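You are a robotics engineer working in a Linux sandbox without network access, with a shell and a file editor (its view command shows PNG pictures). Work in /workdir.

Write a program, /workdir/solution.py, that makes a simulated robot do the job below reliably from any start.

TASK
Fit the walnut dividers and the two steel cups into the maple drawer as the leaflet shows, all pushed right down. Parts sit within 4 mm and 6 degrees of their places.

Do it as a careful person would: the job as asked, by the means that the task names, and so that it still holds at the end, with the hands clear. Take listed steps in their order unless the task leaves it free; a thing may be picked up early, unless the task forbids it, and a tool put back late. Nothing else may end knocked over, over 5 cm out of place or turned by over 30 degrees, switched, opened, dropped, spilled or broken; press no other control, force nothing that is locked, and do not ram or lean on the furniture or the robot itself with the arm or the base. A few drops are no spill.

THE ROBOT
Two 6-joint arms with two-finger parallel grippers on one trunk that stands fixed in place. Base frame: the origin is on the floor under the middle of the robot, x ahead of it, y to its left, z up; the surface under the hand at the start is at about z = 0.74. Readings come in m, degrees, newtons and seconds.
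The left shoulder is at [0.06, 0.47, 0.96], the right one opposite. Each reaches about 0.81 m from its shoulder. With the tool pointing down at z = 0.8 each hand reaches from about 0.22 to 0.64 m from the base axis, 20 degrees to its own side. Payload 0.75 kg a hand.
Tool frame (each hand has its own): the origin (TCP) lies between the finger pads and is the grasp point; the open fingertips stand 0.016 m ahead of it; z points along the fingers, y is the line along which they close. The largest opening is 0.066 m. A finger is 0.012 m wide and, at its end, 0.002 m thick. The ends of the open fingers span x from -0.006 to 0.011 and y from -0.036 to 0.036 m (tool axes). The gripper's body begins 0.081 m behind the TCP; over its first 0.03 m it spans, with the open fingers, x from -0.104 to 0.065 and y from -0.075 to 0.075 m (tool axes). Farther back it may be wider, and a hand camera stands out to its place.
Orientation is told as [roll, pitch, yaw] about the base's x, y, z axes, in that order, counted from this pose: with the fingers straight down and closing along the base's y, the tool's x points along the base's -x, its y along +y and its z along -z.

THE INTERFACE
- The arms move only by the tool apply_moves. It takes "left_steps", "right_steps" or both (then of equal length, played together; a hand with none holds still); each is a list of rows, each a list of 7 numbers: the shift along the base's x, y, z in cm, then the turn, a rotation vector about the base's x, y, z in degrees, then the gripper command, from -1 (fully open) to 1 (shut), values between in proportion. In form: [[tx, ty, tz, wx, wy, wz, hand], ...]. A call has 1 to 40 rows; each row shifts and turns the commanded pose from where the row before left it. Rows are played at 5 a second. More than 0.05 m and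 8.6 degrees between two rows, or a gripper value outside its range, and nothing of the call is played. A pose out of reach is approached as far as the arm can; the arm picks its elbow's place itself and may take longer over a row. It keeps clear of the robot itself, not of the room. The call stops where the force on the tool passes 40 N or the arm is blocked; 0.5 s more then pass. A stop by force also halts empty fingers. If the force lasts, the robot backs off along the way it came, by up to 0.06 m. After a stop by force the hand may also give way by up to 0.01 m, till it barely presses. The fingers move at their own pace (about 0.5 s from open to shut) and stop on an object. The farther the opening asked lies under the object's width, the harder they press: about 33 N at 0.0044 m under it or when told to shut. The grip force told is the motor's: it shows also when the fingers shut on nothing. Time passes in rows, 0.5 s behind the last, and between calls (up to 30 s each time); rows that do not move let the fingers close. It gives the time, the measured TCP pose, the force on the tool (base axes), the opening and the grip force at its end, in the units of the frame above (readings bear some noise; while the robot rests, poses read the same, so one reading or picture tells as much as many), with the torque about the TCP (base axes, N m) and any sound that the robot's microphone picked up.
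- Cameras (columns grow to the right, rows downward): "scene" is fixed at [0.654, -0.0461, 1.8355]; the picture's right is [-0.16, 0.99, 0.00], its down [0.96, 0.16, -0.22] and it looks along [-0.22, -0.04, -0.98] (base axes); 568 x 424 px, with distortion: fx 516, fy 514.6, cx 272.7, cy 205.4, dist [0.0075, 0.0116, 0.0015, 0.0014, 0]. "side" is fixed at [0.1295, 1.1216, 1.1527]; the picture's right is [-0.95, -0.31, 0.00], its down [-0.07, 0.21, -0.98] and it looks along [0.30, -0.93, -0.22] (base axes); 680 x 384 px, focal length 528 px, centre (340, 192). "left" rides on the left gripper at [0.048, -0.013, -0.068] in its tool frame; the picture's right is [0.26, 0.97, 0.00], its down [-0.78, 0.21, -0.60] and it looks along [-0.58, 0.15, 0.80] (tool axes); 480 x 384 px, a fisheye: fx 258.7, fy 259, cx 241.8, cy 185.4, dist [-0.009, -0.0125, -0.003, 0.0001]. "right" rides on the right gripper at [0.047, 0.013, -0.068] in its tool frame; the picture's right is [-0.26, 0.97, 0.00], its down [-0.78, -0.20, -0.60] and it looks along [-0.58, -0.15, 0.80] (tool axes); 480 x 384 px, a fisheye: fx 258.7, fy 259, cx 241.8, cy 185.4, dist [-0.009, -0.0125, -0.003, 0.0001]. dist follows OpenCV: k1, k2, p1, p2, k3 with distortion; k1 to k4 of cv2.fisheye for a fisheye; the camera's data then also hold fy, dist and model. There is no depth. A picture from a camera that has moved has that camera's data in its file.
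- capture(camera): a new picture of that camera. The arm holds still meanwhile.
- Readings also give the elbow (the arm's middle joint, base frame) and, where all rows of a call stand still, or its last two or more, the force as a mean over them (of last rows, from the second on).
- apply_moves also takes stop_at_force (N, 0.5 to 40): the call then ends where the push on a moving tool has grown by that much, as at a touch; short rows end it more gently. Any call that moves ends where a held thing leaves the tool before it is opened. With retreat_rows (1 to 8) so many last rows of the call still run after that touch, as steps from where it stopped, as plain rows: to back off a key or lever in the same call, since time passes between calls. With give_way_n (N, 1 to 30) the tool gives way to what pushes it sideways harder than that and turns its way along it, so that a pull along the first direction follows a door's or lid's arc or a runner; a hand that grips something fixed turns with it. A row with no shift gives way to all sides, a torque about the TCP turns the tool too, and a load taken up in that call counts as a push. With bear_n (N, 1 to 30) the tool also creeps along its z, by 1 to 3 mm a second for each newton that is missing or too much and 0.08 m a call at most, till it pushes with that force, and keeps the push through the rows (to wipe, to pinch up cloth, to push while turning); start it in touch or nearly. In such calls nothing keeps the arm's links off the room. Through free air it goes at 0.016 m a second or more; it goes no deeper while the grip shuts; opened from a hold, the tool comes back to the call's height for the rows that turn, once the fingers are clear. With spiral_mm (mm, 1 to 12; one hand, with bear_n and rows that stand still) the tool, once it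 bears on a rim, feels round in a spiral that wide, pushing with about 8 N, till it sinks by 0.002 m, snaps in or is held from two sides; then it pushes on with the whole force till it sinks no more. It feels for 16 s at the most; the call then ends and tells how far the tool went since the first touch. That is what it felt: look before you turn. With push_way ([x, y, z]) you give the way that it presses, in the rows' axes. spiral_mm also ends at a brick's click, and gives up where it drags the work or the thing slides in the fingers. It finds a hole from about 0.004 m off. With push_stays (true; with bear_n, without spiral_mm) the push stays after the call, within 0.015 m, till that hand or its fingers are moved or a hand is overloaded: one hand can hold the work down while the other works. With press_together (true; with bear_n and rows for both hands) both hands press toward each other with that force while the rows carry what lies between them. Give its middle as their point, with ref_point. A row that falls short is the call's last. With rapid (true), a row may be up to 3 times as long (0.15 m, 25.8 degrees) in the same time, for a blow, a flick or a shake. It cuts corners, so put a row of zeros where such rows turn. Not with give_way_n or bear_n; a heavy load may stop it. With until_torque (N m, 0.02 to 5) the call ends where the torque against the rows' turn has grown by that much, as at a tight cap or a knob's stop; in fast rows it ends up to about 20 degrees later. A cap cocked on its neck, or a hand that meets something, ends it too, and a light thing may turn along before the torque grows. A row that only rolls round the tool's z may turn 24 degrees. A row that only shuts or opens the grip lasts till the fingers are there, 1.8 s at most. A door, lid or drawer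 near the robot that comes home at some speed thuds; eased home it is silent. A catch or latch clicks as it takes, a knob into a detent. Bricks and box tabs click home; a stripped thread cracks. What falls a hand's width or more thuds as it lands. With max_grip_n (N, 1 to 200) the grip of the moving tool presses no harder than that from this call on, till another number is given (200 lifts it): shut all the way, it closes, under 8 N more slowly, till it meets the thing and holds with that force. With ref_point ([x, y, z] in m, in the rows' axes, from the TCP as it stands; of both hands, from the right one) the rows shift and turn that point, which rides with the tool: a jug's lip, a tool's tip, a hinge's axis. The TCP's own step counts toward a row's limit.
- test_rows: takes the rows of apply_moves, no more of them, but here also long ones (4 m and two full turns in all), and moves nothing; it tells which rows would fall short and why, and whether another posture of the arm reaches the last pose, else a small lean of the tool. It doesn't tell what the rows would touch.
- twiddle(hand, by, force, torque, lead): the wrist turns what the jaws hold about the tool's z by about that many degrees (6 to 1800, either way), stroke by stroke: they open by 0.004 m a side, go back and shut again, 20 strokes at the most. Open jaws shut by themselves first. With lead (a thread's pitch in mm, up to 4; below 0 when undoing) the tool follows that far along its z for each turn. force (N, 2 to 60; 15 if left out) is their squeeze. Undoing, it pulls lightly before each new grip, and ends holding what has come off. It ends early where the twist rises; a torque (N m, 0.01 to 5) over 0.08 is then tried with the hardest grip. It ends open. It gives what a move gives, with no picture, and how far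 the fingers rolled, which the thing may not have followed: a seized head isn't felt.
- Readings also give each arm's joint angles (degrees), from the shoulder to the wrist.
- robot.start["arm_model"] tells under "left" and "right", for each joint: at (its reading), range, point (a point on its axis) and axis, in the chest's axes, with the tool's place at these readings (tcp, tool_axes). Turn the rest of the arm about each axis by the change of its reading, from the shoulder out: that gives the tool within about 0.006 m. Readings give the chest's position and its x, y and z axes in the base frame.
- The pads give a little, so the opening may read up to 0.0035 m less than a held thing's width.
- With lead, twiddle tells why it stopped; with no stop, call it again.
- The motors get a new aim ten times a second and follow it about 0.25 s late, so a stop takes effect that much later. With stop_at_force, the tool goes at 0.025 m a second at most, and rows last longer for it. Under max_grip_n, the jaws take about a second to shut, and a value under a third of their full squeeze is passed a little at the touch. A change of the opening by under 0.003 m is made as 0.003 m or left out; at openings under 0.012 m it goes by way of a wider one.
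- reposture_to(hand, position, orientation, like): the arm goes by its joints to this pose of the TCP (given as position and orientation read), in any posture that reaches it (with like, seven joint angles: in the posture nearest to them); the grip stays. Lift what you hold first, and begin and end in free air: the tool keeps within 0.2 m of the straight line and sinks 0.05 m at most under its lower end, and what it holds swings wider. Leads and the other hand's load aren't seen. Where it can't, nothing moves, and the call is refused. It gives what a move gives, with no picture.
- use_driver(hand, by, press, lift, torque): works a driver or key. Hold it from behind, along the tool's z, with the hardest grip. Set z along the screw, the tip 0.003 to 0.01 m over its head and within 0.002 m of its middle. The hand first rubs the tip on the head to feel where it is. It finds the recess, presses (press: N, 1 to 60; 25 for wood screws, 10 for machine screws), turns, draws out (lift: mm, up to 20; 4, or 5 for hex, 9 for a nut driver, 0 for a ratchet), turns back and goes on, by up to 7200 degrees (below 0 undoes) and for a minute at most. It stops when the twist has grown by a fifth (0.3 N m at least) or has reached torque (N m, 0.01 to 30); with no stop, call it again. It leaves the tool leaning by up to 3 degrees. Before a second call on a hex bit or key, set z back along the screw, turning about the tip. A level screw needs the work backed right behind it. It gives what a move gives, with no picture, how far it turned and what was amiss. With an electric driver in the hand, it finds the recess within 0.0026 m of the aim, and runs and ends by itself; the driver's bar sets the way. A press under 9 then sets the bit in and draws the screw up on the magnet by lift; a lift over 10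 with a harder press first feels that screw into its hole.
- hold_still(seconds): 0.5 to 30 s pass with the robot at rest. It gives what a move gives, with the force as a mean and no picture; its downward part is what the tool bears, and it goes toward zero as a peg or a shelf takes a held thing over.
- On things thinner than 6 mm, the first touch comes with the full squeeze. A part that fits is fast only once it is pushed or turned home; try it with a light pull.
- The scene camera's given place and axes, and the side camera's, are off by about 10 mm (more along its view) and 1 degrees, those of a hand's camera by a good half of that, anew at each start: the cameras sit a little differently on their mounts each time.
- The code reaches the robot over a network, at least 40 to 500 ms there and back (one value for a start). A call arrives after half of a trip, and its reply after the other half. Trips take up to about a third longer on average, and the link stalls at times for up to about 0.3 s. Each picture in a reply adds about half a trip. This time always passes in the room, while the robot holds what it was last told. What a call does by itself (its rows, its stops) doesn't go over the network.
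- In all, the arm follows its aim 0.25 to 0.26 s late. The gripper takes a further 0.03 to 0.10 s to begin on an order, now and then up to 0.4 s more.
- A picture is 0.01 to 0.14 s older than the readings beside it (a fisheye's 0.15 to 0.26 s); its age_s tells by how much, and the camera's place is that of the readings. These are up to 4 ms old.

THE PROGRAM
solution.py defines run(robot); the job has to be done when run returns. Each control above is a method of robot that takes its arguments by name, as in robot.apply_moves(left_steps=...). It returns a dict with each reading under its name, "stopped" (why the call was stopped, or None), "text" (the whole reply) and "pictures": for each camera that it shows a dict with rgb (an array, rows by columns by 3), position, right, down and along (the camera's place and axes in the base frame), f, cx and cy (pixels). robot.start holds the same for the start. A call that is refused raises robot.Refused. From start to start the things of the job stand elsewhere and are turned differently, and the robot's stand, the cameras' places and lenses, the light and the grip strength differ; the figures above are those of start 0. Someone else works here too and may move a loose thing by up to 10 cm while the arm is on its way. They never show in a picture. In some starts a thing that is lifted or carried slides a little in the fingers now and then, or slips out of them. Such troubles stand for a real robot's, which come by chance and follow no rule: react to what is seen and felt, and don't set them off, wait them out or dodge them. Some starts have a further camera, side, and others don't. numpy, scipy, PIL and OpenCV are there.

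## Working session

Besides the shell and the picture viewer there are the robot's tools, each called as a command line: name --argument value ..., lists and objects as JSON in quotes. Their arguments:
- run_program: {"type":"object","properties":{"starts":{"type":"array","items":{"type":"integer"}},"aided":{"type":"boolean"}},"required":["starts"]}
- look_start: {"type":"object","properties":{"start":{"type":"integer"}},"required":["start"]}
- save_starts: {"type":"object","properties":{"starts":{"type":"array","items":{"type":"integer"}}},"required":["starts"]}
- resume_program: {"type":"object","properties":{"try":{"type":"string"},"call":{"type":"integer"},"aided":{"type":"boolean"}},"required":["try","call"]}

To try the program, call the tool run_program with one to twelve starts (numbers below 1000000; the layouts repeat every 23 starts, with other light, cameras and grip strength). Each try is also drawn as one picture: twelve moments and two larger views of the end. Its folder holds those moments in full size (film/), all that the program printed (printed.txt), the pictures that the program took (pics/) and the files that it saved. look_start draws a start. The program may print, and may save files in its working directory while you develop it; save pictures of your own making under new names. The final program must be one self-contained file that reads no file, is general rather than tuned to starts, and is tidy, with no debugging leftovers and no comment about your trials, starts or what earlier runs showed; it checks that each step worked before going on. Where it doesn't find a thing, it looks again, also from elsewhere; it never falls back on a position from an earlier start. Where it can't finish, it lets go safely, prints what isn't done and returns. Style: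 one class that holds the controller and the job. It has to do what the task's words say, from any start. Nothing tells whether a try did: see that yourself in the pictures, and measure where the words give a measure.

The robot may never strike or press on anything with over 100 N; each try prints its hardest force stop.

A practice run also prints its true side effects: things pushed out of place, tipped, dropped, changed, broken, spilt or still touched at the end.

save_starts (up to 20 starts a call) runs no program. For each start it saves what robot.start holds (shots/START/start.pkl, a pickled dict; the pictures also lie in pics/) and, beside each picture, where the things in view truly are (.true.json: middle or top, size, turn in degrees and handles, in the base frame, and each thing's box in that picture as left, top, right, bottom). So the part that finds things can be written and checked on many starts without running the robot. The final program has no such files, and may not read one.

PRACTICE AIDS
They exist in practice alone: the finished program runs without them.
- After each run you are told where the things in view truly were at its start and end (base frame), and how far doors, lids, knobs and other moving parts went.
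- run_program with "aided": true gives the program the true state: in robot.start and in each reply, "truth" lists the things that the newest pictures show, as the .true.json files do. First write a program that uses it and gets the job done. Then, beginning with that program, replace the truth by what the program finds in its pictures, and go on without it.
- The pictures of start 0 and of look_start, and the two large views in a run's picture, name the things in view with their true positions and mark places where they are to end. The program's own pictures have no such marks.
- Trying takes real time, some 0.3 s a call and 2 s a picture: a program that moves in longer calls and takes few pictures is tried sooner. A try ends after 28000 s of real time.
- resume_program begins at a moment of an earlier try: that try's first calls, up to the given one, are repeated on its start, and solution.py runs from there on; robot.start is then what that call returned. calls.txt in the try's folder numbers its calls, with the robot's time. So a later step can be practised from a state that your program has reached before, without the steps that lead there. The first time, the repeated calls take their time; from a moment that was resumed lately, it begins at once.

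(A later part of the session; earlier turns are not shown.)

```bash
cd /workdir; mkdir -p tmp; cat > tmp/a.py <<'E'
import pickle, json, numpy as np, cv2
ims=[]
for s in range(23):
    d=pickle.load(open(f'shots/{s}/start.pkl','rb'))
    t=json.load(open(f'shots/{s}/pics/000_scene.true.json'))
    print('== ',s, list(d['pictures']), d['pictures']['scene']['position'], d['pictures']['scene']['rgb'].shape, d['pictures']['scene']['f'], d['left_position'], d['right_position'], d['chest position'])
    for th in t['things']:
        print('   ',th['name'],th['centre'],th['size'],th['yaw'])
    ims.append(d['pictures']['scene']['rgb'])
for k in range(0,23,6):
    sub=[cv2.resize(i,(568,424)) for i in ims[k:k+6]]
    while len(sub)<6: sub.append(np.zeros_like(sub[0]))
    m=np.vstack([np.hstack(sub[:3]),np.hstack(sub[3:])])
    cv2.imwrite(f'tmp/scenes{k//6}.png',m[:,:,::-1])
E
python3 tmp/a.py
```

```text
==  0 ['scene', 'right', 'left', 'side'] [ 0.654  -0.0461  1.8355] (424, 568, 3) 516.0 [0.3331, 0.1172, 1.0387] [0.309, -0.171, 1.065] [0.0001, -0.0001, 0.9601]
    maple drawer [0.466, -0.067, 0.79] [0.364, 0.274, 0.1] -89.0
    long divider [0.533, -0.327, 0.771] [0.308, 0.012, 0.05] -2.0
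    notched cross divider [0.53, -0.433, 0.771] [0.228, 0.007, 0.05] -2.0
    medium divider [0.511, 0.224, 0.771] [0.092, 0.007, 0.05] 1.0
    short divider [0.386, 0.222, 0.771] [0.061, 0.007, 0.05] 1.0
    square steel cup [0.615, 0.2, 0.776] [0.054, 0.054, 0.072] 164.0
    long divider [0.532, -0.38, 0.771] [0.308, 0.012, 0.05] -2.0
    notched cross divider [0.528, -0.486, 0.771] [0.228, 0.007, 0.05] -2.0
    medium divider [0.51, 0.279, 0.771] [0.092, 0.007, 0.05] 1.0
    short divider [0.385, 0.277, 0.771] [0.061, 0.007, 0.05] 1.0
    square steel cup [0.643, 0.295, 0.776] [0.054, 0.054, 0.072] -162.0
    short divider rest [0.455, 0.25, 0.749] [0.091, 0.22, 0.019] -89.0
==  1 ['scene', 'right', 'left', 'side'] [ 0.531  -0.0787  1.8392] (424, 568, 3) 407.6 [0.349, 0.3239, 1.009] [0.3528, -0.0114, 0.9944] [-0.0001, 0.0001, 0.96]
    maple drawer [0.437, 0.091, 0.79] [0.364, 0.274, 0.1] -88.0
    long divider [0.465, -0.158, 0.771] [0.308, 0.012, 0.05] 3.0
    notched cross divider [0.471, -0.264, 0.771] [0.228, 0.007, 0.05] 3.0
    medium divider [0.472, 0.34, 0.771] [0.092, 0.007, 0.05] -4.0
    short divider [0.348, 0.349, 0.771] [0.061, 0.007, 0.05] -4.0
    square steel cup [0.596, 0.337, 0.776] [0.054, 0.054, 0.072] -102.0
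    long divider [0.468, -0.211, 0.771] [0.308, 0.012, 0.05] 3.0
    notched cross divider [0.474, -0.316, 0.771] [0.228, 0.007, 0.05] 3.0
    medium divider [0.476, 0.395, 0.771] [0.092, 0.007, 0.05] -4.0
    short divider [0.352, 0.404, 0.771] [0.061, 0.007, 0.05] -4.0
    square steel cup [0.678, 0.469, 0.776] [0.054, 0.054, 0.072] -74.0
    short divider rest [0.419, 0.371, 0.749] [0.091, 0.22, 0.019] -94.0
    long divider rest [0.469, -0.238, 0.749] [0.2, 0.21, 0.019] -87.0
    drawer leaflet [0.751, 0.036, 0.873] [0.42, 0.193, 0.265] -87.0
==  2 ['scene', 'right', 'left', 'side'] [ 0.6756 -0.1851  1.8095] (424, 568, 3) 485.7 [0.3256, 0.1348, 1.0154] [0.3357, -0.1059, 1.0082] [0.0001, -0.0, 0.96]
    maple drawer [0.486, -0.037, 0.79] [0.364, 0.274, 0.1] -87.0
    long divider [0.487, -0.286, 0.771] [0.308, 0.012, 0.05] 2.0
    notched cross divider [0.491, -0.392, 0.771] [0.228, 0.007, 0.05] 2.0
    medium divider [0.475, 0.23, 0.771] [0.092, 0.007, 0.05] -3.0
    short divider [0.35, 0.235, 0.771] [0.061, 0.007, 0.05] -3.0
    square steel cup [0.729, 0.168, 0.776] [0.054, 0.054, 0.072] 60.0
    long divider [0.489, -0.339, 0.771] [0.308, 0.012, 0.05] 2.0
    notched cross divider [0.493, -0.445, 0.771] [0.228, 0.007, 0.05] 2.0
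    medium divider [0.477, 0.284, 0.771] [0.092, 0.007, 0.05] -3.0
    short divider [0.352, 0.29, 0.771] [0.061, 0.007, 0.05] -3.0
    square steel cup [0.675, 0.262, 0.776] [0.054, 0.054, 0.072] 161.0
    short divider rest [0.421, 0.259, 0.749] [0.091, 0.22, 0.019] -93.0
    long divider rest [0.49, -0.366, 0.749] [0.2, 0.21, 0.019] -88.0
==  3 ['scene', 'right', 'left', 'side'] [0.7115 0.034  1.7985] (424, 568, 3) 505.3 [0.3271, 0.1334, 1.0416] [0.3389, -0.0956, 0.9748] [0.0, -0.0001, 0.9601]
    maple drawer [0.501, 0.003, 0.79] [0.364, 0.274, 0.1] -91.0
    long divider [0.477, -0.278, 0.771] [0.308, 0.012, 0.05] 1.0
    notched cross divider [0.478, -0.384, 0.771] [0.228, 0.007, 0.05] 1.0
    medium divider [0.503, 0.239, 0.771] [0.092, 0.007, 0.05] 1.0
    short divider [0.378, 0.237, 0.771] [0.061, 0.007, 0.05] 1.0
    square steel cup [0.624, 0.241, 0.776] [0.054, 0.054, 0.072] -12.0
    long divider [0.477, -0.331, 0.771] [0.308, 0.012, 0.05] 1.0
    notched cross divider [0.479, -0.437, 0.771] [0.228, 0.007, 0.05] 1.0
    medium divider [0.502, 0.294, 0.771] [0.092, 0.007, 0.05] 1.0
    short divider [0.377, 0.292, 0.771] [0.061, 0.007, 0.05] 1.0
    square steel cup [0.632, 0.339, 0.776] [0.054, 0.054, 0.072] 120.0
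    short divider rest [0.447, 0.265, 0.749] [0.091, 0.22, 0.019] -89.0
    long divider rest [0.478, -0.358, 0.749] [0.2, 0.21, 0.019] -89.0
==  4 ['scene', 'right', 'left', 'side'] [ 0.1865 -0.1821  1.7654] (424, 568, 3) 454.4 [0.3606, 0.21, 1.0349] [0.3475, -0.0582, 1.0014] [-0.0001, 0.0, 0.9603]
    maple drawer [0.473, 0.059, 0.79] [0.364, 0.274, 0.1] -90.0
    long divider [0.459, -0.22, 0.771] [0.308, 0.012, 0.05] -4.0
    notched cross divider [0.452, -0.326, 0.771] [0.228, 0.007, 0.05] -4.0
    medium divider [0.464, 0.311, 0.771] [0.092, 0.007, 0.05] -18.0
    short divider [0.345, 0.35, 0.771] [0.061, 0.007, 0.05] -18.0
    square steel cup [0.592, 0.303, 0.776] [0.054, 0.054, 0.072] -113.0
    long divider [0.456, -0.273, 0.771] [0.308, 0.012, 0.05] -4.0
    notched cross divider [0.449, -0.379, 0.771] [0.228, 0.007, 0.05] -4.0
    medium divider [0.481, 0.363, 0.771] [0.092, 0.007, 0.05] -18.0
    short divider [0.362, 0.402, 0.771] [0.061, 0.007, 0.05] -18.0
    square steel cup [0.683, 0.288, 0.776] [0.054, 0.054, 0.072] -125.0
    short divider rest [0.42, 0.354, 0.749] [0.091, 0.22, 0.019] -108.0
    long divider rest [0.454, -0.3, 0.749] [0.2, 0.21, 0.019] -94.0
    drawer leaflet [0.759, -0.104, 0.873] [0.42, 0.193, 0.265] -95.0
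==  5 ['scene', 'right', 'left', 'side'] [ 0.4811 -0.0643  1.8146] (424, 568, 3) 457.4 [0.3725, 0.3072, 1.0025] [0.2833, -0.052, 1.0648] [-0.0, -0.0001, 0.9601]
    maple drawer [0.389, 0.06, 0.79] [0.364, 0.274, 0.1] -92.0
    long divider [0.422, -0.181, 0.771] [0.308, 0.012, 0.05] 3.0
    notched cross divider [0.427, -0.287, 0.771] [0.228, 0.007, 0.05] 3.0
    medium divider [0.445, 0.292, 0.771] [0.092, 0.007, 0.05] 0.0
    short divider [0.32, 0.292, 0.771] [0.061, 0.007, 0.05] 0.0
    square steel cup [0.569, 0.305, 0.776] [0.054, 0.054, 0.072] -27.0
    long divider [0.425, -0.234, 0.771] [0.308, 0.012, 0.05] 3.0
    notched cross divider [0.43, -0.34, 0.771] [0.228, 0.007, 0.05] 3.0
    medium divider [0.445, 0.347, 0.771] [0.092, 0.007, 0.05] 0.0
    short divider [0.32, 0.347, 0.771] [0.061, 0.007, 0.05] 0.0
    square steel cup [0.559, 0.398, 0.776] [0.054, 0.054, 0.072] -90.0
    short divider rest [0.39, 0.32, 0.749] [0.091, 0.22, 0.019] -90.0
    long divider rest [0.426, -0.261, 0.749] [0.2, 0.21, 0.019] -87.0
==  6 ['scene', 'right', 'left', 'side'] [ 0.1671 -0.1975  1.774 ] (424, 568, 3) 510.4 [0.3697, 0.2587, 1.0681] [0.3468, -0.0602, 0.9754] [-0.0, 0.0, 0.9599]
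    maple drawer [0.423, 0.043, 0.79] [0.364, 0.274, 0.1] 93.0
    long divider [0.436, -0.206, 0.771] [0.308, 0.012, 0.05] 5.0
    notched cross divider [0.446, -0.311, 0.771] [0.228, 0.007, 0.05] 5.0
    medium divider [0.429, 0.296, 0.771] [0.092, 0.007, 0.05] -34.0
    short divider [0.324, 0.365, 0.771] [0.061, 0.007, 0.05] -34.0
    square steel cup [0.562, 0.292, 0.776] [0.054, 0.054, 0.072] -90.0
    long divider [0.441, -0.259, 0.771] [0.308, 0.012, 0.05] 5.0
    notched cross divider [0.451, -0.364, 0.771] [0.228, 0.007, 0.05] 5.0
    medium divider [0.459, 0.342, 0.771] [0.092, 0.007, 0.05] -34.0
    short divider [0.355, 0.411, 0.771] [0.061, 0.007, 0.05] -34.0
    square steel cup [0.622, 0.379, 0.776] [0.054, 0.054, 0.072] 161.0
    long divider rest [0.444, -0.285, 0.749] [0.2, 0.21, 0.019] -85.0
    short divider rest [0.398, 0.349, 0.749] [0.091, 0.22, 0.019] -124.0
    drawer leaflet [0.706, 0.083, 0.873] [0.42, 0.193, 0.265] -89.0
==  7 ['scene', 'right', 'left', 'side'] [ 0.454  -0.2859  1.8248] (424, 568, 3) 386.1 [0.3611, 0.2091, 1.0182] [0.3369, -0.1012, 0.9751] [-0.0, -0.0001, 0.9599]
    maple drawer [0.417, 0.009, 0.79] [0.364, 0.274, 0.1] -92.0
    long divider [0.457, -0.276, 0.771] [0.308, 0.012, 0.05] -3.0
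    notched cross divider [0.452, -0.382, 0.771] [0.228, 0.007, 0.05] -3.0
    medium divider [0.456, 0.245, 0.771] [0.092, 0.007, 0.05] -6.0
    short divider [0.332, 0.257, 0.771] [0.061, 0.007, 0.05] -6.0
    square steel cup [0.595, 0.265, 0.776] [0.054, 0.054, 0.072] -98.0
    long divider [0.455, -0.329, 0.771] [0.308, 0.012, 0.05] -3.0
    notched cross divider [0.449, -0.435, 0.771] [0.228, 0.007, 0.05] -3.0
    medium divider [0.462, 0.299, 0.771] [0.092, 0.007, 0.05] -6.0
    short divider [0.337, 0.312, 0.771] [0.061, 0.007, 0.05] -6.0
    square steel cup [0.477, 0.39, 0.776] [0.054, 0.054, 0.072] 6.0
    short divider rest [0.404, 0.277, 0.749] [0.091, 0.22, 0.019] -96.0
    long divider rest [0.453, -0.356, 0.749] [0.2, 0.21, 0.019] -93.0
    drawer leaflet [0.676, -0.029, 0.873] [0.42, 0.193, 0.265] -90.0
==  8 ['scene', 'right', 'left', 'side'] [ 0.5974 -0.1549  1.8077] (424, 568, 3) 504.0 [0.3506, 0.2273, 1.069] [0.3358, -0.106, 1.0082] [-0.0001, 0.0, 0.9599]
    maple drawer [0.459, 0.001, 0.79] [0.364, 0.274, 0.1] -88.0
    long divider [0.424, -0.248, 0.771] [0.308, 0.012, 0.05] -6.0
    notched cross divider [0.412, -0.353, 0.771] [0.228, 0.007, 0.05] -6.0
    medium divider [0.441, 0.241, 0.771] [0.092, 0.007, 0.05] 8.0
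    short divider [0.317, 0.225, 0.771] [0.061, 0.007, 0.05] 8.0
    square steel cup [0.563, 0.313, 0.776] [0.054, 0.054, 0.072] -48.0
    long divider [0.418, -0.3, 0.771] [0.308, 0.012, 0.05] -6.0
    notched cross divider [0.406, -0.406, 0.771] [0.228, 0.007, 0.05] -6.0
    medium divider [0.434, 0.296, 0.771] [0.092, 0.007, 0.05] 8.0
    short divider [0.31, 0.279, 0.771] [0.061, 0.007, 0.05] 8.0
    square steel cup [0.474, 0.381, 0.776] [0.054, 0.054, 0.072] 67.0
    short divider rest [0.383, 0.261, 0.749] [0.091, 0.22, 0.019] -82.0
    long divider rest [0.415, -0.327, 0.749] [0.2, 0.21, 0.019] -96.0
    drawer leaflet [0.714, -0.02, 0.873] [0.42, 0.193, 0.265] -90.0
==  9 ['scene', 'right', 'left', 'side'] [ 0.2295 -0.2931  1.7666] (424, 568, 3) 422.7 [0.3569, 0.2167, 1.0052] [0.3356, -0.1072, 0.9754] [-0.0002, 0.0001, 0.9599]
    maple drawer [0.445, -0.007, 0.79] [0.364, 0.274, 0.1] -84.0
    long divider [0.459, -0.262, 0.771] [0.308, 0.012, 0.05] -8.0
    notched cross divider [0.445, -0.367, 0.771] [0.228, 0.007, 0.05] -8.0
    medium divider [0.481, 0.233, 0.771] [0.092, 0.007, 0.05] 1.0
    short divider [0.356, 0.231, 0.771] [0.061, 0.007, 0.05] 1.0
    square steel cup [0.676, 0.287, 0.776] [0.054, 0.054, 0.072] -59.0
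    long divider [0.452, -0.314, 0.771] [0.308, 0.012, 0.05] -8.0
    notched cross divider [0.437, -0.419, 0.771] [0.228, 0.007, 0.05] -8.0
    medium divider [0.48, 0.288, 0.771] [0.092, 0.007, 0.05] 1.0
    short divider [0.355, 0.286, 0.771] [0.061, 0.007, 0.05] 1.0
    square steel cup [0.506, 0.363, 0.776] [0.054, 0.054, 0.072] 101.0
    short divider rest [0.426, 0.26, 0.749] [0.091, 0.22, 0.019] -89.0
    long divider rest [0.448, -0.341, 0.749] [0.2, 0.21, 0.019] -98.0
    drawer leaflet [0.741, -0.005, 0.873] [0.42, 0.193, 0.265] -89.0
==  10 ['scene', 'right', 'left', 'side'] [0.1251 0.0775 1.9752] (424, 568, 3) 399.5 [0.3366, 0.7037, 1.0036] [0.3041, -0.1802, 1.0987] [-0.0001, -0.0001, 0.96]
    maple drawer [0.443, -0.062, 0.79] [0.364, 0.274, 0.1] -96.0
    long divider [0.512, -0.322, 0.771] [0.308, 0.012, 0.05] 5.0
    notched cross divider [0.521, -0.428, 0.771] [0.228, 0.007, 0.05] 5.0
    medium divider [0.51, 0.186, 0.771] [0.092, 0.007, 0.05] 0.0
    short divider [0.385, 0.185, 0.771] [0.061, 0.007, 0.05] 0.0
    square steel cup [0.616, 0.192, 0.776] [0.054, 0.054, 0.072] -93.0
    long divider [0.517, -0.375, 0.771] [0.308, 0.012, 0.05] 5.0
    notched cross divider [0.526, -0.481, 0.771] [0.228, 0.007, 0.05] 5.0
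    medium divider [0.509, 0.241, 0.771] [0.092, 0.007, 0.05] 0.0
    short divider [0.384, 0.24, 0.771] [0.061, 0.007, 0.05] 0.0
    square steel cup [0.678, 0.301, 0.776] [0.054, 0.054, 0.072] 94.0
==  11 ['scene', 'right', 'left', 'side'] [0.6414 0.0351 1.8251] (424, 568, 3) 544.7 [0.3114, 0.1673, 1.0664] [0.3472, -0.0588, 1.0054] [0.0001, 0.0001, 0.9601]
    maple drawer [0.469, 0.048, 0.79] [0.364, 0.274, 0.1] 98.0
    long divider [0.463, -0.224, 0.771] [0.308, 0.012, 0.05] -5.0
    notched cross divider [0.455, -0.33, 0.771] [0.228, 0.007, 0.05] -5.0
    medium divider [0.496, 0.287, 0.771] [0.092, 0.007, 0.05] -4.0
    short divider [0.372, 0.295, 0.771] [0.061, 0.007, 0.05] -4.0
    square steel cup [0.647, 0.3, 0.776] [0.054, 0.054, 0.072] 7.0
    long divider [0.459, -0.277, 0.771] [0.308, 0.012, 0.05] -5.0
    notched cross divider [0.45, -0.383, 0.771] [0.228, 0.007, 0.05] -5.0
    medium divider [0.5, 0.342, 0.771] [0.092, 0.007, 0.05] -4.0
    short divider [0.375, 0.349, 0.771] [0.061, 0.007, 0.05] -4.0
    square steel cup [0.609, 0.421, 0.776] [0.054, 0.054, 0.072] -174.0
    long divider rest [0.457, -0.304, 0.749] [0.2, 0.21, 0.019] -95.0
    short divider rest [0.443, 0.318, 0.749] [0.091, 0.22, 0.019] -94.0
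    drawer leaflet [0.746, 0.008, 0.873] [0.42, 0.193, 0.265] -91.0
==  12 ['scene', 'right', 'left', 'side'] [ 0.2356 -0.0641  1.7826] (424, 568, 3) 487.2 [0.3649, 0.31, 1.0646] [0.3494, -0.0418, 0.9744] [0.0, 0.0001, 0.9599]
    maple drawer [0.485, 0.102, 0.79] [0.364, 0.274, 0.1] -82.0
    long divider [0.494, -0.169, 0.771] [0.308, 0.012, 0.05] -2.0
    notched cross divider [0.49, -0.275, 0.771] [0.228, 0.007, 0.05] -2.0
    medium divider [0.455, 0.351, 0.771] [0.092, 0.007, 0.05] -14.0
    short divider [0.334, 0.382, 0.771] [0.061, 0.007, 0.05] -14.0
    square steel cup [0.605, 0.428, 0.776] [0.054, 0.054, 0.072] -27.0
    long divider [0.492, -0.222, 0.771] [0.308, 0.012, 0.05] -2.0
    notched cross divider [0.488, -0.328, 0.771] [0.228, 0.007, 0.05] -2.0
    medium divider [0.469, 0.404, 0.771] [0.092, 0.007, 0.05] -14.0
    short divider [0.348, 0.436, 0.771] [0.061, 0.007, 0.05] -14.0
    square steel cup [0.738, 0.39, 0.776] [0.054, 0.054, 0.072] 70.0
    short divider rest [0.408, 0.391, 0.749] [0.091, 0.22, 0.019] -104.0
    long divider rest [0.491, -0.249, 0.749] [0.2, 0.21, 0.019] -92.0
==  13 ['scene', 'right', 'left', 'side'] [0.289  0.1774 1.8129] (424, 568, 3) 508.0 [0.358, 0.2154, 1.0324] [0.3393, -0.0935, 1.0049] [0.0001, 0.0001, 0.9599]
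    maple drawer [0.537, 0.034, 0.79] [0.364, 0.274, 0.1] -86.0
    long divider [0.531, -0.213, 0.771] [0.308, 0.012, 0.05] 11.0
    notched cross divider [0.552, -0.317, 0.771] [0.228, 0.007, 0.05] 11.0
    medium divider [0.54, 0.333, 0.771] [0.092, 0.007, 0.05] 6.0
    short divider [0.415, 0.32, 0.771] [0.061, 0.007, 0.05] 6.0
    square steel cup [0.651, 0.297, 0.776] [0.054, 0.054, 0.072] 59.0
    long divider [0.541, -0.265, 0.771] [0.308, 0.012, 0.05] 11.0
    notched cross divider [0.562, -0.369, 0.771] [0.228, 0.007, 0.05] 11.0
    medium divider [0.534, 0.387, 0.771] [0.092, 0.007, 0.05] 6.0
    short divider [0.41, 0.375, 0.771] [0.061, 0.007, 0.05] 6.0
    square steel cup [0.663, 0.396, 0.776] [0.054, 0.054, 0.072] 71.0
    short divider rest [0.482, 0.354, 0.749] [0.091, 0.22, 0.019] -84.0
    long divider rest [0.547, -0.292, 0.749] [0.2, 0.21, 0.019] -79.0
==  14 ['scene', 'right', 'left', 'side'] [ 0.659  -0.0275  1.8095] (424, 568, 3) 533.6 [0.3079, 0.174, 1.0645] [0.3438, -0.0753, 1.0364] [-0.0001, -0.0001, 0.96]
    maple drawer [0.422, 0.0, 0.79] [0.364, 0.274, 0.1] -86.0
    long divider [0.43, -0.239, 0.771] [0.308, 0.012, 0.05] 1.0
    notched cross divider [0.432, -0.345, 0.771] [0.228, 0.007, 0.05] 1.0
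    medium divider [0.458, 0.291, 0.771] [0.092, 0.007, 0.05] 13.0
    short divider [0.336, 0.263, 0.771] [0.061, 0.007, 0.05] 13.0
    square steel cup [0.657, 0.244, 0.776] [0.054, 0.054, 0.072] -179.0
    long divider [0.431, -0.292, 0.771] [0.308, 0.012, 0.05] 1.0
    notched cross divider [0.433, -0.398, 0.771] [0.228, 0.007, 0.05] 1.0
    medium divider [0.445, 0.344, 0.771] [0.092, 0.007, 0.05] 13.0
    short divider [0.324, 0.317, 0.771] [0.061, 0.007, 0.05] 13.0
    square steel cup [0.646, 0.358, 0.776] [0.054, 0.054, 0.072] 37.0
    short divider rest [0.398, 0.306, 0.749] [0.091, 0.22, 0.019] -77.0
    long divider rest [0.432, -0.319, 0.749] [0.2, 0.21, 0.019] -89.0
    drawer leaflet [0.707, -0.036, 0.873] [0.42, 0.193, 0.265] -88.0
==  15 ['scene', 'right', 'left', 'side'] [0.5844 0.0476 1.829 ] (424, 568, 3) 536.5 [0.2895, 0.204, 1.1033] [0.3462, -0.0664, 1.0292] [0.0001, 0.0, 0.9599]
    maple drawer [0.476, 0.033, 0.79] [0.364, 0.274, 0.1] -93.0
    long divider [0.5, -0.208, 0.771] [0.308, 0.012, 0.05] -1.0
    notched cross divider [0.498, -0.314, 0.771] [0.228, 0.007, 0.05] -1.0
    medium divider [0.47, 0.31, 0.771] [0.092, 0.007, 0.05] -21.0
    short divider [0.353, 0.355, 0.771] [0.061, 0.007, 0.05] -21.0
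    square steel cup [0.605, 0.279, 0.776] [0.054, 0.054, 0.072] -18.0
    long divider [0.499, -0.261, 0.771] [0.308, 0.012, 0.05] -1.0
    notched cross divider [0.496, -0.367, 0.771] [0.228, 0.007, 0.05] -1.0
    medium divider [0.49, 0.362, 0.771] [0.092, 0.007, 0.05] -21.0
    short divider [0.373, 0.407, 0.771] [0.061, 0.007, 0.05] -21.0
    square steel cup [0.637, 0.393, 0.776] [0.054, 0.054, 0.072] -138.0
    long divider rest [0.498, -0.288, 0.749] [0.2, 0.21, 0.019] -91.0
    short divider rest [0.429, 0.356, 0.749] [0.091, 0.22, 0.019] -111.0
==  16 ['scene', 'right', 'left', 'side'] [ 0.1663 -0.1722  1.7593] (424, 568, 3) 514.9 [0.3897, 0.2916, 1.0013] [0.3417, -0.0865, 1.0176] [-0.0001, -0.0002, 0.9602]
    maple drawer [0.444, 0.035, 0.79] [0.364, 0.274, 0.1] -88.0
    long divider [0.51, -0.214, 0.771] [0.308, 0.012, 0.05] -4.0
    notched cross divider [0.503, -0.319, 0.771] [0.228, 0.007, 0.05] -4.0
    medium divider [0.461, 0.303, 0.771] [0.092, 0.007, 0.05] -28.0
    short divider [0.351, 0.362, 0.771] [0.061, 0.007, 0.05] -28.0
    square steel cup [0.625, 0.308, 0.776] [0.054, 0.054, 0.072] -99.0
    long divider [0.506, -0.267, 0.771] [0.308, 0.012, 0.05] -4.0
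    notched cross divider [0.5, -0.372, 0.771] [0.228, 0.007, 0.05] -4.0
    medium divider [0.487, 0.352, 0.771] [0.092, 0.007, 0.05] -28.0
    short divider [0.377, 0.41, 0.771] [0.061, 0.007, 0.05] -28.0
    square steel cup [0.711, 0.351, 0.776] [0.054, 0.054, 0.072] 46.0
    short divider rest [0.426, 0.353, 0.749] [0.091, 0.22, 0.019] -118.0
    long divider rest [0.505, -0.294, 0.749] [0.2, 0.21, 0.019] -94.0
==  17 ['scene', 'right', 'left', 'side'] [ 0.6024 -0.0981  1.8232] (424, 568, 3) 513.4 [0.3449, 0.0725, 1.0389] [0.3743, -0.1837, 1.0123] [0.0001, 0.0, 0.9601]
    maple drawer [0.442, -0.094, 0.79] [0.364, 0.274, 0.1] -86.0
    long divider [0.458, -0.368, 0.771] [0.308, 0.012, 0.05] 1.0
    notched cross divider [0.46, -0.474, 0.771] [0.228, 0.007, 0.05] 1.0
    medium divider [0.421, 0.183, 0.771] [0.092, 0.007, 0.05] -6.0
    short divider [0.296, 0.196, 0.771] [0.061, 0.007, 0.05] -6.0
    square steel cup [0.565, 0.172, 0.776] [0.054, 0.054, 0.072] -152.0
    long divider [0.459, -0.421, 0.771] [0.308, 0.012, 0.05] 1.0
    notched cross divider [0.461, -0.527, 0.771] [0.228, 0.007, 0.05] 1.0
    medium divider [0.426, 0.238, 0.771] [0.092, 0.007, 0.05] -6.0
    short divider [0.302, 0.25, 0.771] [0.061, 0.007, 0.05] -6.0
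    square steel cup [0.648, 0.19, 0.776] [0.054, 0.054, 0.072] -176.0
    short divider rest [0.369, 0.216, 0.749] [0.091, 0.22, 0.019] -96.0
    long divider rest [0.46, -0.448, 0.749] [0.2, 0.21, 0.019] -89.0
    drawer leaflet [0.713, -0.103, 0.873] [0.42, 0.193, 0.265] -91.0
==  18 ['scene', 'right', 'left', 'side'] [ 0.1427 -0.1982  1.7903] (424, 568, 3) 519.4 [0.2721, 0.0972, 1.0611] [0.3757, -0.1803, 1.0038] [-0.0, 0.0002, 0.9602]
    maple drawer [0.387, -0.042, 0.79] [0.364, 0.274, 0.1] -92.0
    long divider [0.429, -0.282, 0.771] [0.308, 0.012, 0.05] -5.0
    notched cross divider [0.42, -0.387, 0.771] [0.228, 0.007, 0.05] -5.0
    medium divider [0.425, 0.185, 0.771] [0.092, 0.007, 0.05] 2.0
    short divider [0.3, 0.18, 0.771] [0.061, 0.007, 0.05] 2.0
    square steel cup [0.591, 0.264, 0.776] [0.054, 0.054, 0.072] -76.0
    long divider [0.425, -0.335, 0.771] [0.308, 0.012, 0.05] -5.0
    notched cross divider [0.416, -0.44, 0.771] [0.228, 0.007, 0.05] -5.0
    medium divider [0.423, 0.24, 0.771] [0.092, 0.007, 0.05] 2.0
    short divider [0.298, 0.235, 0.771] [0.061, 0.007, 0.05] 2.0
    square steel cup [0.474, 0.319, 0.776] [0.054, 0.054, 0.072] 102.0
    long divider rest [0.422, -0.362, 0.749] [0.2, 0.21, 0.019] -95.0
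    short divider rest [0.369, 0.211, 0.749] [0.091, 0.22, 0.019] -88.0
    drawer leaflet [0.718, -0.088, 0.873] [0.42, 0.193, 0.265] -91.0
==  19 ['scene', 'right', 'left', 'side'] [ 0.1635 -0.1804  1.763 ] (424, 568, 3) 501.0 [0.3293, 0.1279, 1.0421] [0.2649, -0.1155, 1.0735] [0.0, -0.0001, 0.96]
    maple drawer [0.448, -0.059, 0.79] [0.364, 0.274, 0.1] -85.0
    long divider [0.528, -0.314, 0.771] [0.308, 0.012, 0.05] -2.0
    notched cross divider [0.524, -0.42, 0.771] [0.228, 0.007, 0.05] -2.0
    medium divider [0.482, 0.18, 0.771] [0.092, 0.007, 0.05] -3.0
    short divider [0.358, 0.187, 0.771] [0.061, 0.007, 0.05] -3.0
    square steel cup [0.74, 0.214, 0.776] [0.054, 0.054, 0.072] 91.0
    long divider [0.526, -0.367, 0.771] [0.308, 0.012, 0.05] -2.0
    notched cross divider [0.522, -0.473, 0.771] [0.228, 0.007, 0.05] -2.0
    medium divider [0.485, 0.235, 0.771] [0.092, 0.007, 0.05] -3.0
    short divider [0.36, 0.242, 0.771] [0.061, 0.007, 0.05] -3.0
    square steel cup [0.629, 0.22, 0.776] [0.054, 0.054, 0.072] -17.0
    short divider rest [0.429, 0.211, 0.749] [0.091, 0.22, 0.019] -93.0
==  20 ['scene', 'right', 'left', 'side'] [0.413  0.0818 2.2016] (424, 568, 3) 545.2 [0.2654, 0.1136, 1.0678] [0.3413, -0.0856, 0.9746] [-0.0, -0.0, 0.96]
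    maple drawer [0.413, 0.0, 0.79] [0.364, 0.274, 0.1] -87.0
    long divider [0.444, -0.261, 0.771] [0.308, 0.012, 0.05] 2.0
    notched cross divider [0.448, -0.367, 0.771] [0.228, 0.007, 0.05] 2.0
    medium divider [0.45, 0.238, 0.771] [0.092, 0.007, 0.05] 4.0
    short divider [0.325, 0.228, 0.771] [0.061, 0.007, 0.05] 4.0
    square steel cup [0.563, 0.283, 0.776] [0.054, 0.054, 0.072] 165.0
    long divider [0.446, -0.314, 0.771] [0.308, 0.012, 0.05] 2.0
    notched cross divider [0.451, -0.42, 0.771] [0.228, 0.007, 0.05] 2.0
    medium divider [0.445, 0.293, 0.771] [0.092, 0.007, 0.05] 4.0
    short divider [0.321, 0.283, 0.771] [0.061, 0.007, 0.05] 4.0
    square steel cup [0.472, 0.366, 0.776] [0.054, 0.054, 0.072] 81.0
    long divider rest [0.447, -0.341, 0.749] [0.2, 0.21, 0.019] -88.0
    short divider rest [0.393, 0.261, 0.749] [0.091, 0.22, 0.019] -86.0
    drawer leaflet [0.706, -0.013, 0.873] [0.42, 0.193, 0.265] -89.0
==  21 ['scene', 'right', 'left', 'side'] [ 0.3216 -0.1912  1.829 ] (424, 568, 3) 391.1 [0.3387, 0.0961, 0.9762] [0.3249, -0.1373, 1.0031] [0.0, 0.0, 0.9601]
    maple drawer [0.413, -0.061, 0.79] [0.364, 0.274, 0.1] 86.0
    long divider [0.443, -0.323, 0.771] [0.308, 0.012, 0.05] 3.0
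    notched cross divider [0.449, -0.429, 0.771] [0.228, 0.007, 0.05] 3.0
    medium divider [0.436, 0.173, 0.771] [0.092, 0.007, 0.05] 1.0
    short divider [0.311, 0.17, 0.771] [0.061, 0.007, 0.05] 1.0
    square steel cup [0.618, 0.19, 0.776] [0.054, 0.054, 0.072] -113.0
    long divider [0.446, -0.376, 0.771] [0.308, 0.012, 0.05] 3.0
    notched cross divider [0.452, -0.482, 0.771] [0.228, 0.007, 0.05] 3.0
    medium divider [0.435, 0.228, 0.771] [0.092, 0.007, 0.05] 1.0
    short divider [0.31, 0.225, 0.771] [0.061, 0.007, 0.05] 1.0
    square steel cup [0.604, 0.281, 0.776] [0.054, 0.054, 0.072] -5.0
    short divider rest [0.38, 0.199, 0.749] [0.091, 0.22, 0.019] -89.0
    long divider rest [0.448, -0.403, 0.749] [0.2, 0.21, 0.019] -87.0
    drawer leaflet [0.716, -0.076, 0.873] [0.42, 0.193, 0.265] -88.0
==  22 ['scene', 'right', 'left', 'side'] [0.5519 0.059  1.8433] (424, 568, 3) 373.8 [0.3875, 0.1532, 0.9761] [0.3272, -0.1319, 1.0464] [-0.0, 0.0, 0.96]
    maple drawer [0.517, -0.044, 0.79] [0.364, 0.274, 0.1] 1.0
    long divider [0.552, -0.269, 0.771] [0.308, 0.012, 0.05] 4.0
    notched cross divider [0.56, -0.375, 0.771] [0.228, 0.007, 0.05] 4.0
    medium divider [0.5, 0.205, 0.771] [0.092, 0.007, 0.05] -27.0
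    short divider [0.389, 0.262, 0.771] [0.061, 0.007, 0.05] -27.0
    square steel cup [0.731, 0.278, 0.776] [0.054, 0.054, 0.072] -82.0
    long divider [0.556, -0.322, 0.771] [0.308, 0.012, 0.05] 4.0
    notched cross divider [0.564, -0.428, 0.771] [0.228, 0.007, 0.05] 4.0
    medium divider [0.525, 0.254, 0.771] [0.092, 0.007, 0.05] -27.0
    short divider [0.414, 0.311, 0.771] [0.061, 0.007, 0.05] -27.0
    square steel cup [0.644, 0.337, 0.776] [0.054, 0.054, 0.072] 125.0
    short divider rest [0.464, 0.255, 0.749] [0.091, 0.22, 0.019] -117.0
    long divider rest [0.558, -0.349, 0.749] [0.2, 0.21, 0.019] -86.0
```

View /workdir/tmp/scenes0.png

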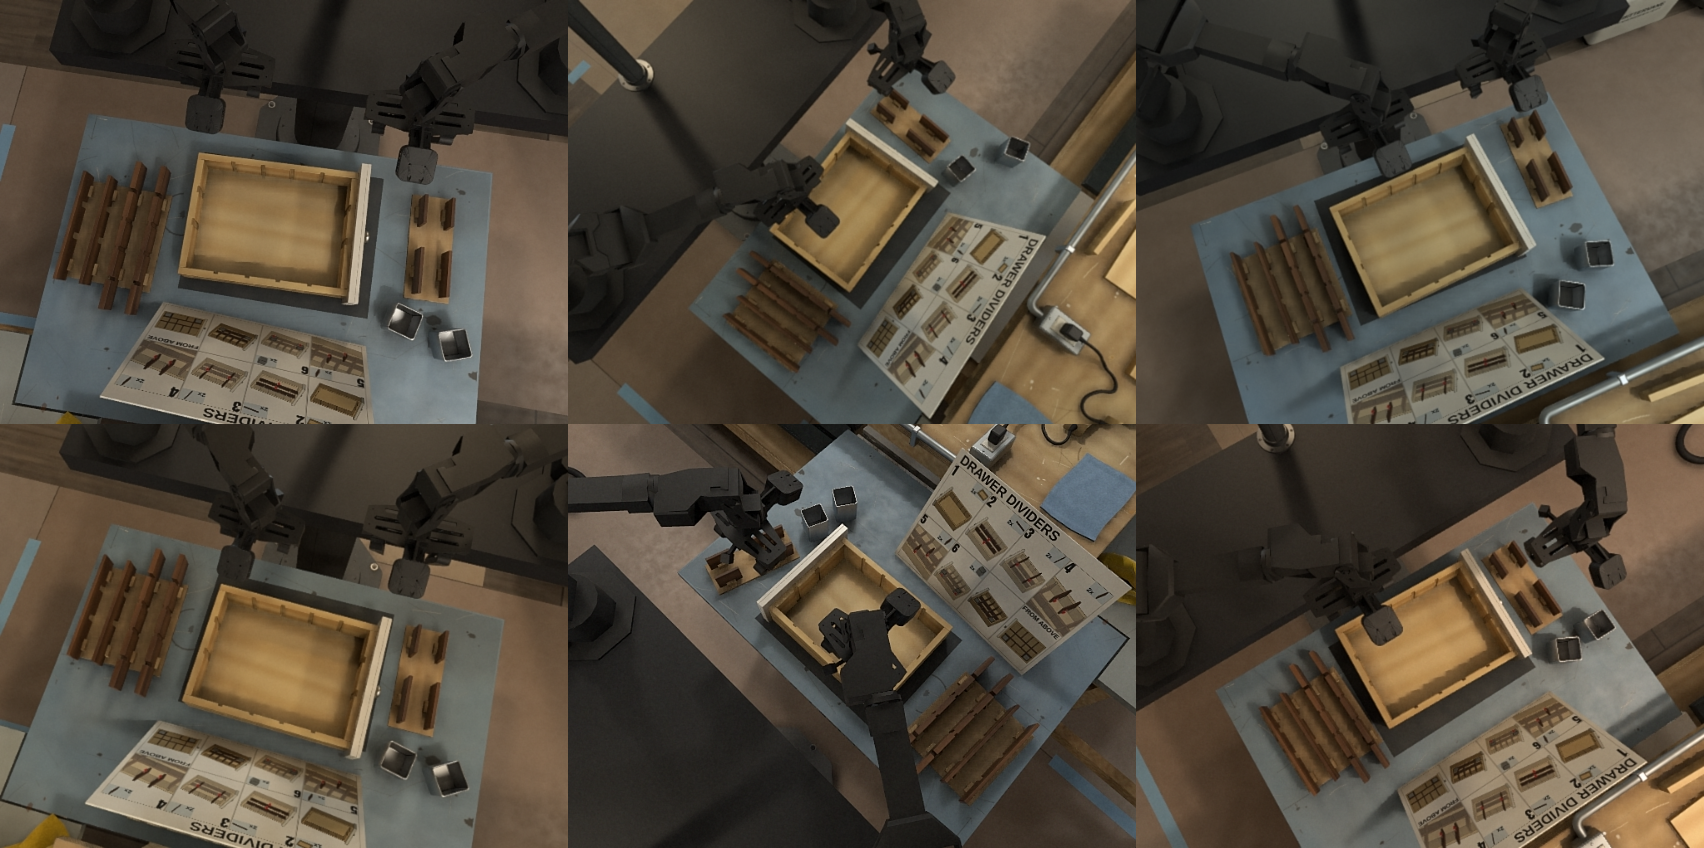

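View /workdir/tmp/scenes3.png

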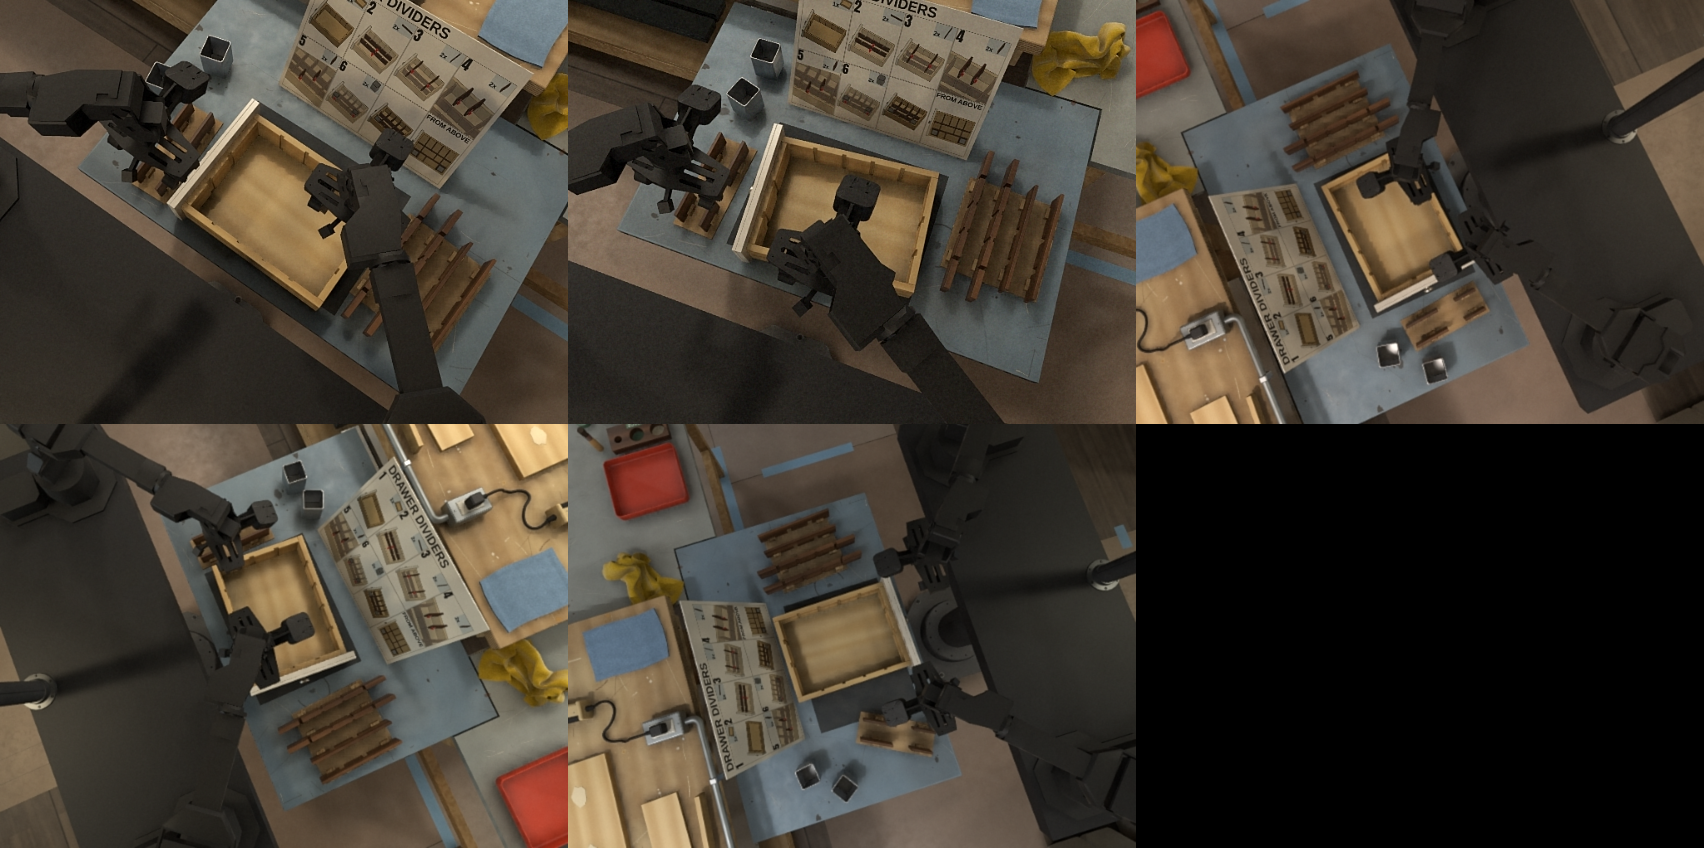

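```bash
cd /workdir; ls; ls tmp
```

```text
pics
shots
start0
tmp
a.py
scenes0.png
scenes1.png
scenes2.png
scenes3.png
```

```bash
cd /workdir; cat > lib0.py <<'E'
import numpy as np
from scipy.spatial.transform import Rotation as Rot
R0=np.diag([-1.,1,-1])
def rpy2R(o): return Rot.from_euler('xyz',o,degrees=True).as_matrix()@R0
class C:
    def __init__(s,robot):
        s.r=robot; s.last=robot.start
        s.cmd={h:(np.array(robot.start[h+'_position']),rpy2R(robot.start[h+'_orientation'])) for h in('left','right')}
        s.g={'left':-1,'right':-1}
    def pose(s,h): return np.array(s.last[h+'_position']),rpy2R(s.last[h+'_orientation'])
    def rows(s,h,p,R,g=None,step=0.04,astep=8):
        p0,Ra=s.pose(h)
        d=np.array(p)-p0; w=Rot.from_matrix(R@Ra.T).as_rotvec(degrees=True)
        n=int(max(1,np.ceil(np.linalg.norm(d)/step),np.ceil(np.linalg.norm(w)/astep)))
        if g is not None: s.g[h]=g
        return [[*(d/n*100),*(w/n),s.g[h]] for _ in range(n)]
    def go(s,h,p,rpy,g=None,step=0.04,**k):
        rows=s.rows(h,p,rpy2R(rpy),g,step)
        s.last=s.r.apply_moves(**{h+'_steps':[[float(x) for x in r] for r in rows]},**k)
        print('go',h,np.round(p,4),rpy,'->',s.last[h+'_position'],s.last[h+'_orientation'],s.last[h+'_wrist_force'],s.last['stopped'],s.last['time'],list(s.last['pictures']))
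        return s.last
E
cat > solution.py <<'E'
import sys; sys.path.insert(0,'/workdir')
E
cat lib0.py >> solution.py; cat >> solution.py <<'E'
def run(robot):
    c=C(robot)
    print(robot.start.get('truth'))
    c.go('left',[0.35,0.35,1.05],[0,0,0])
    print(c.last['text'])
    for y in (-0.22,-0.12,-0.02,0.08):
        for z,x in ((0.99,0.66),(0.90,0.60)):
            c.go('right',[x,y,z],[0,-25,0])
            r=robot.capture(camera='right')
    print(r['text'], r.keys())
    c.go('right',[0.45,-0.05,0.95],[0,0,0])
    robot.capture(camera='right')
    c.go('right',[0.45,0.0,0.88],[0,0,0])
    robot.capture(camera='right')
    c.go('right',[0.45,0.0,0.88],[0,0,90])
    robot.capture(camera='right')
    c.go('right',[0.45,-0.1,0.88],[0,0,-90])
    robot.capture(camera='right')
    c.go('right',[0.45,-0.3,0.9],[0,0,-90])
    robot.capture(camera='right')
    c.go('right',[0.45,-0.3,0.86],[0,0,0])
    robot.capture(camera='right')
    c.go('right',[0.45,-0.25,0.86],[0,0,-90])
    robot.capture(camera='right')
    c.go('left',[0.4,0.26,0.86],[0,0,0])
    robot.capture(camera='left')
    c.go('left',[0.4,0.22,0.86],[0,0,90])
    robot.capture(camera='left')
E
```

```text
(no output)
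```

run_program --starts '[8]' --aided true

```text
start 8: the program ran to its end; ended at 41 s after 35 calls; force stops 0; side effects: none; picture: runs/003_start8/film.png
truly, at the start (base frame, m): maple drawer middle [0.459, 0.001, 0.79], turned -88.0 degrees; long divider middle [0.424, -0.248, 0.771], turned -6.0 degrees; notched cross divider middle [0.412, -0.353, 0.771], turned -6.0 degrees; medium divider middle [0.441, 0.241, 0.771], turned 8.0 degrees; short divider middle [0.317, 0.225, 0.771], turned 8.0 degrees; square steel cup middle [0.563, 0.313, 0.776], turned -48.0 degrees; long divider middle [0.418, -0.3, 0.771], turned -6.0 degrees; notched cross divider middle [0.406, -0.406, 0.771], turned -6.0 degrees; medium divider middle [0.434, 0.296, 0.771], turned 8.0 degrees; short divider middle [0.31, 0.279, 0.771], turned 8.0 degrees; square steel cup middle [0.474, 0.381, 0.776], turned 67.0 degrees; short divider rest middle [0.383, 0.261, 0.749], turned -82.0 degrees; long divider rest middle [0.415, -0.327, 0.749], turned -96.0 degrees; drawer leaflet middle [0.714, -0.02, 0.873], turned -90.0 degrees
truly, at the end (base frame, m): maple drawer middle [0.459, 0.001, 0.79], turned -88.0 degrees; long divider middle [0.424, -0.248, 0.771], turned -6.0 degrees; notched cross divider middle [0.412, -0.353, 0.771], turned -6.0 degrees; medium divider middle [0.441, 0.241, 0.771], turned 8.0 degrees; short divider middle [0.317, 0.225, 0.771], turned 8.0 degrees; square steel cup middle [0.563, 0.313, 0.776], turned -48.0 degrees; long divider middle [0.418, -0.3, 0.771], turned -6.0 degrees; notched cross divider middle [0.406, -0.406, 0.771], turned -6.0 degrees; medium divider middle [0.434, 0.296, 0.771], turned 8.0 degrees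; short divider middle [0.31, 0.279, 0.771], turned 8.0 degrees; square steel cup middle [0.474, 0.381, 0.776], turned 67.0 degrees; short divider rest middle [0.383, 0.261, 0.749], turned -82.0 degrees; long divider rest middle [0.415, -0.327, 0.749], turned -96.0 degrees; drawer leaflet middle [0.714, -0.02, 0.873], turned -90.0 degrees
ition: [0.336, -0.1063, 1.0082]
right_orientation: [-0.7, 0.3, 0.3]
right_wrist_force: [0.2, -1.2, 1.0]
right_moment: [0.07, -0.01, 0.01]
right_finger_gap: 0.066
right_gripper_force: 0.1
right_joint angles: [52.9, 20.2, 0.0, 72.3, -0.2, 88.3, 52.6]
right_elbow: [0.156, -0.343, 1.2208]
left joints allow a turn about the tool's z of: [190.0, -150.0]
chest position: [-0.0001, 0.0, 0.9599]
chest axes: [[1.0, 0.0, 0.0], [0.0, 1.0, 0.0], [0.0, 0.0, 1.0]]
go right [ 0.66 -0.22  0.99] [0, -25, 0] -> [0.6513, -0.2208, 0.9859] [0.4, -23.6, -0.2] [-1.9, 0.0, -0.5] None 4.2 []
go right [ 0.6  -0.22  0.9 ] [0, -25, 0] -> [0.5969, -0.2191, 0.8879] [-0.5, -24.2, 0.6] [4.7, 2.7, -0.2] None 6.1 []
go right [ 0.66 -0.12  0.99] [0, -25, 0] -> [0.6359, -0.1607, 0.9567] [-0.1, -25.7, 0.1] [-2.4, -2.4, 0.8] None 8.0 []
go right [ 0.6  -0.12  0.9 ] [0, -25, 0] -> [0.5964, -0.1172, 0.8862] [-0.6, -24.1, 0.9] [5.9, 4.0, -1.1] None 9.6 []
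go right [ 0.66 -0.02  0.99] [0, -25, 0] -> [0.6095, -0.1065, 0.9176] [0.2, -25.4, -0.3] [-1.6, -2.5, 1.4] None 11.1 []
go right [ 0.6  -0.02  0.9 ] [0, -25, 0] -> [0.6088, -0.1042, 0.9187] [0.3, -25.5, -0.2] [-1.7, -1.9, 0.7] None 12.5 []
go right [0.66 0.08 0.99] [0, -25, 0] -> [0.6085, -0.1033, 0.9184] [0.3, -25.5, -0.2] [0.3, -0.4, -0.2] None 13.8 []
go right [0.6  0.08 0.9 ] [0, -25, 0] -> [0.6078, -0.1024, 0.9184] [0.4, -25.5, -0.2] [-0.3, -0.8, 0.2] None 15.2 []
taken dict_keys(['stopped', 'text', 'taken', 'truth', 'pictures'])
go right [ 0.45 -0.05  0.95] [0, 0, 0] -> [0.4498, -0.0489, 0.9352] [-1.2, 0.2, 0.0] [2.4, 3.0, 0.0] None 17.3 []
go right [0.45 0.   0.88] [0, 0, 0] -> [0.4493, -0.0416, 0.9383] [-0.2, -0.3, -0.3] [-1.3, -1.0, 1.1] None 18.7 []
go right [0.45 0.   0.88] [0, 0, 90] -> [0.4463, -0.0334, 0.9026] [0.0, 1.3, 25.8] [3.7, 3.8, -1.2] None 20.6 []
go right [ 0.45 -0.1   0.88] [0, 0, -90] -> [0.447, -0.0969, 0.8846] [-0.8, -4.1, -89.3] [5.4, 4.5, -0.2] None 25.0 []
go right [ 0.45 -0.3   0.9 ] [0, 0, -90] -> [0.4505, -0.3007, 0.9096] [0.3, 0.7, -90.5] [3.9, 1.2, -0.2] None 27.3 []
go right [ 0.45 -0.3   0.86] [0, 0, 0] -> [0.4517, -0.2988, 0.8711] [1.5, 1.2, -0.5] [0.2, 0.6, 0.9] None 30.9 []
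go right [ 0.45 -0.25  0.86] [0, 0, -90] -> [0.448, -0.2517, 0.856] [-0.9, -0.6, -89.3] [-3.0, -1.2, -0.9] None 34.4 []
go left [0.4  0.26 0.86] [0, 0, 0] -> [0.3939, 0.2638, 0.861] [0.2, 0.2, -0.1] [-1.9, 1.2, 0.5] None 36.8 []
go left [0.4  0.22 0.86] [0, 0, 90] -> [0.4023, 0.221, 0.859] [0.0, -1.8, 90.2] [-2.0, 1.9, 0.8] None 40.3 []
```

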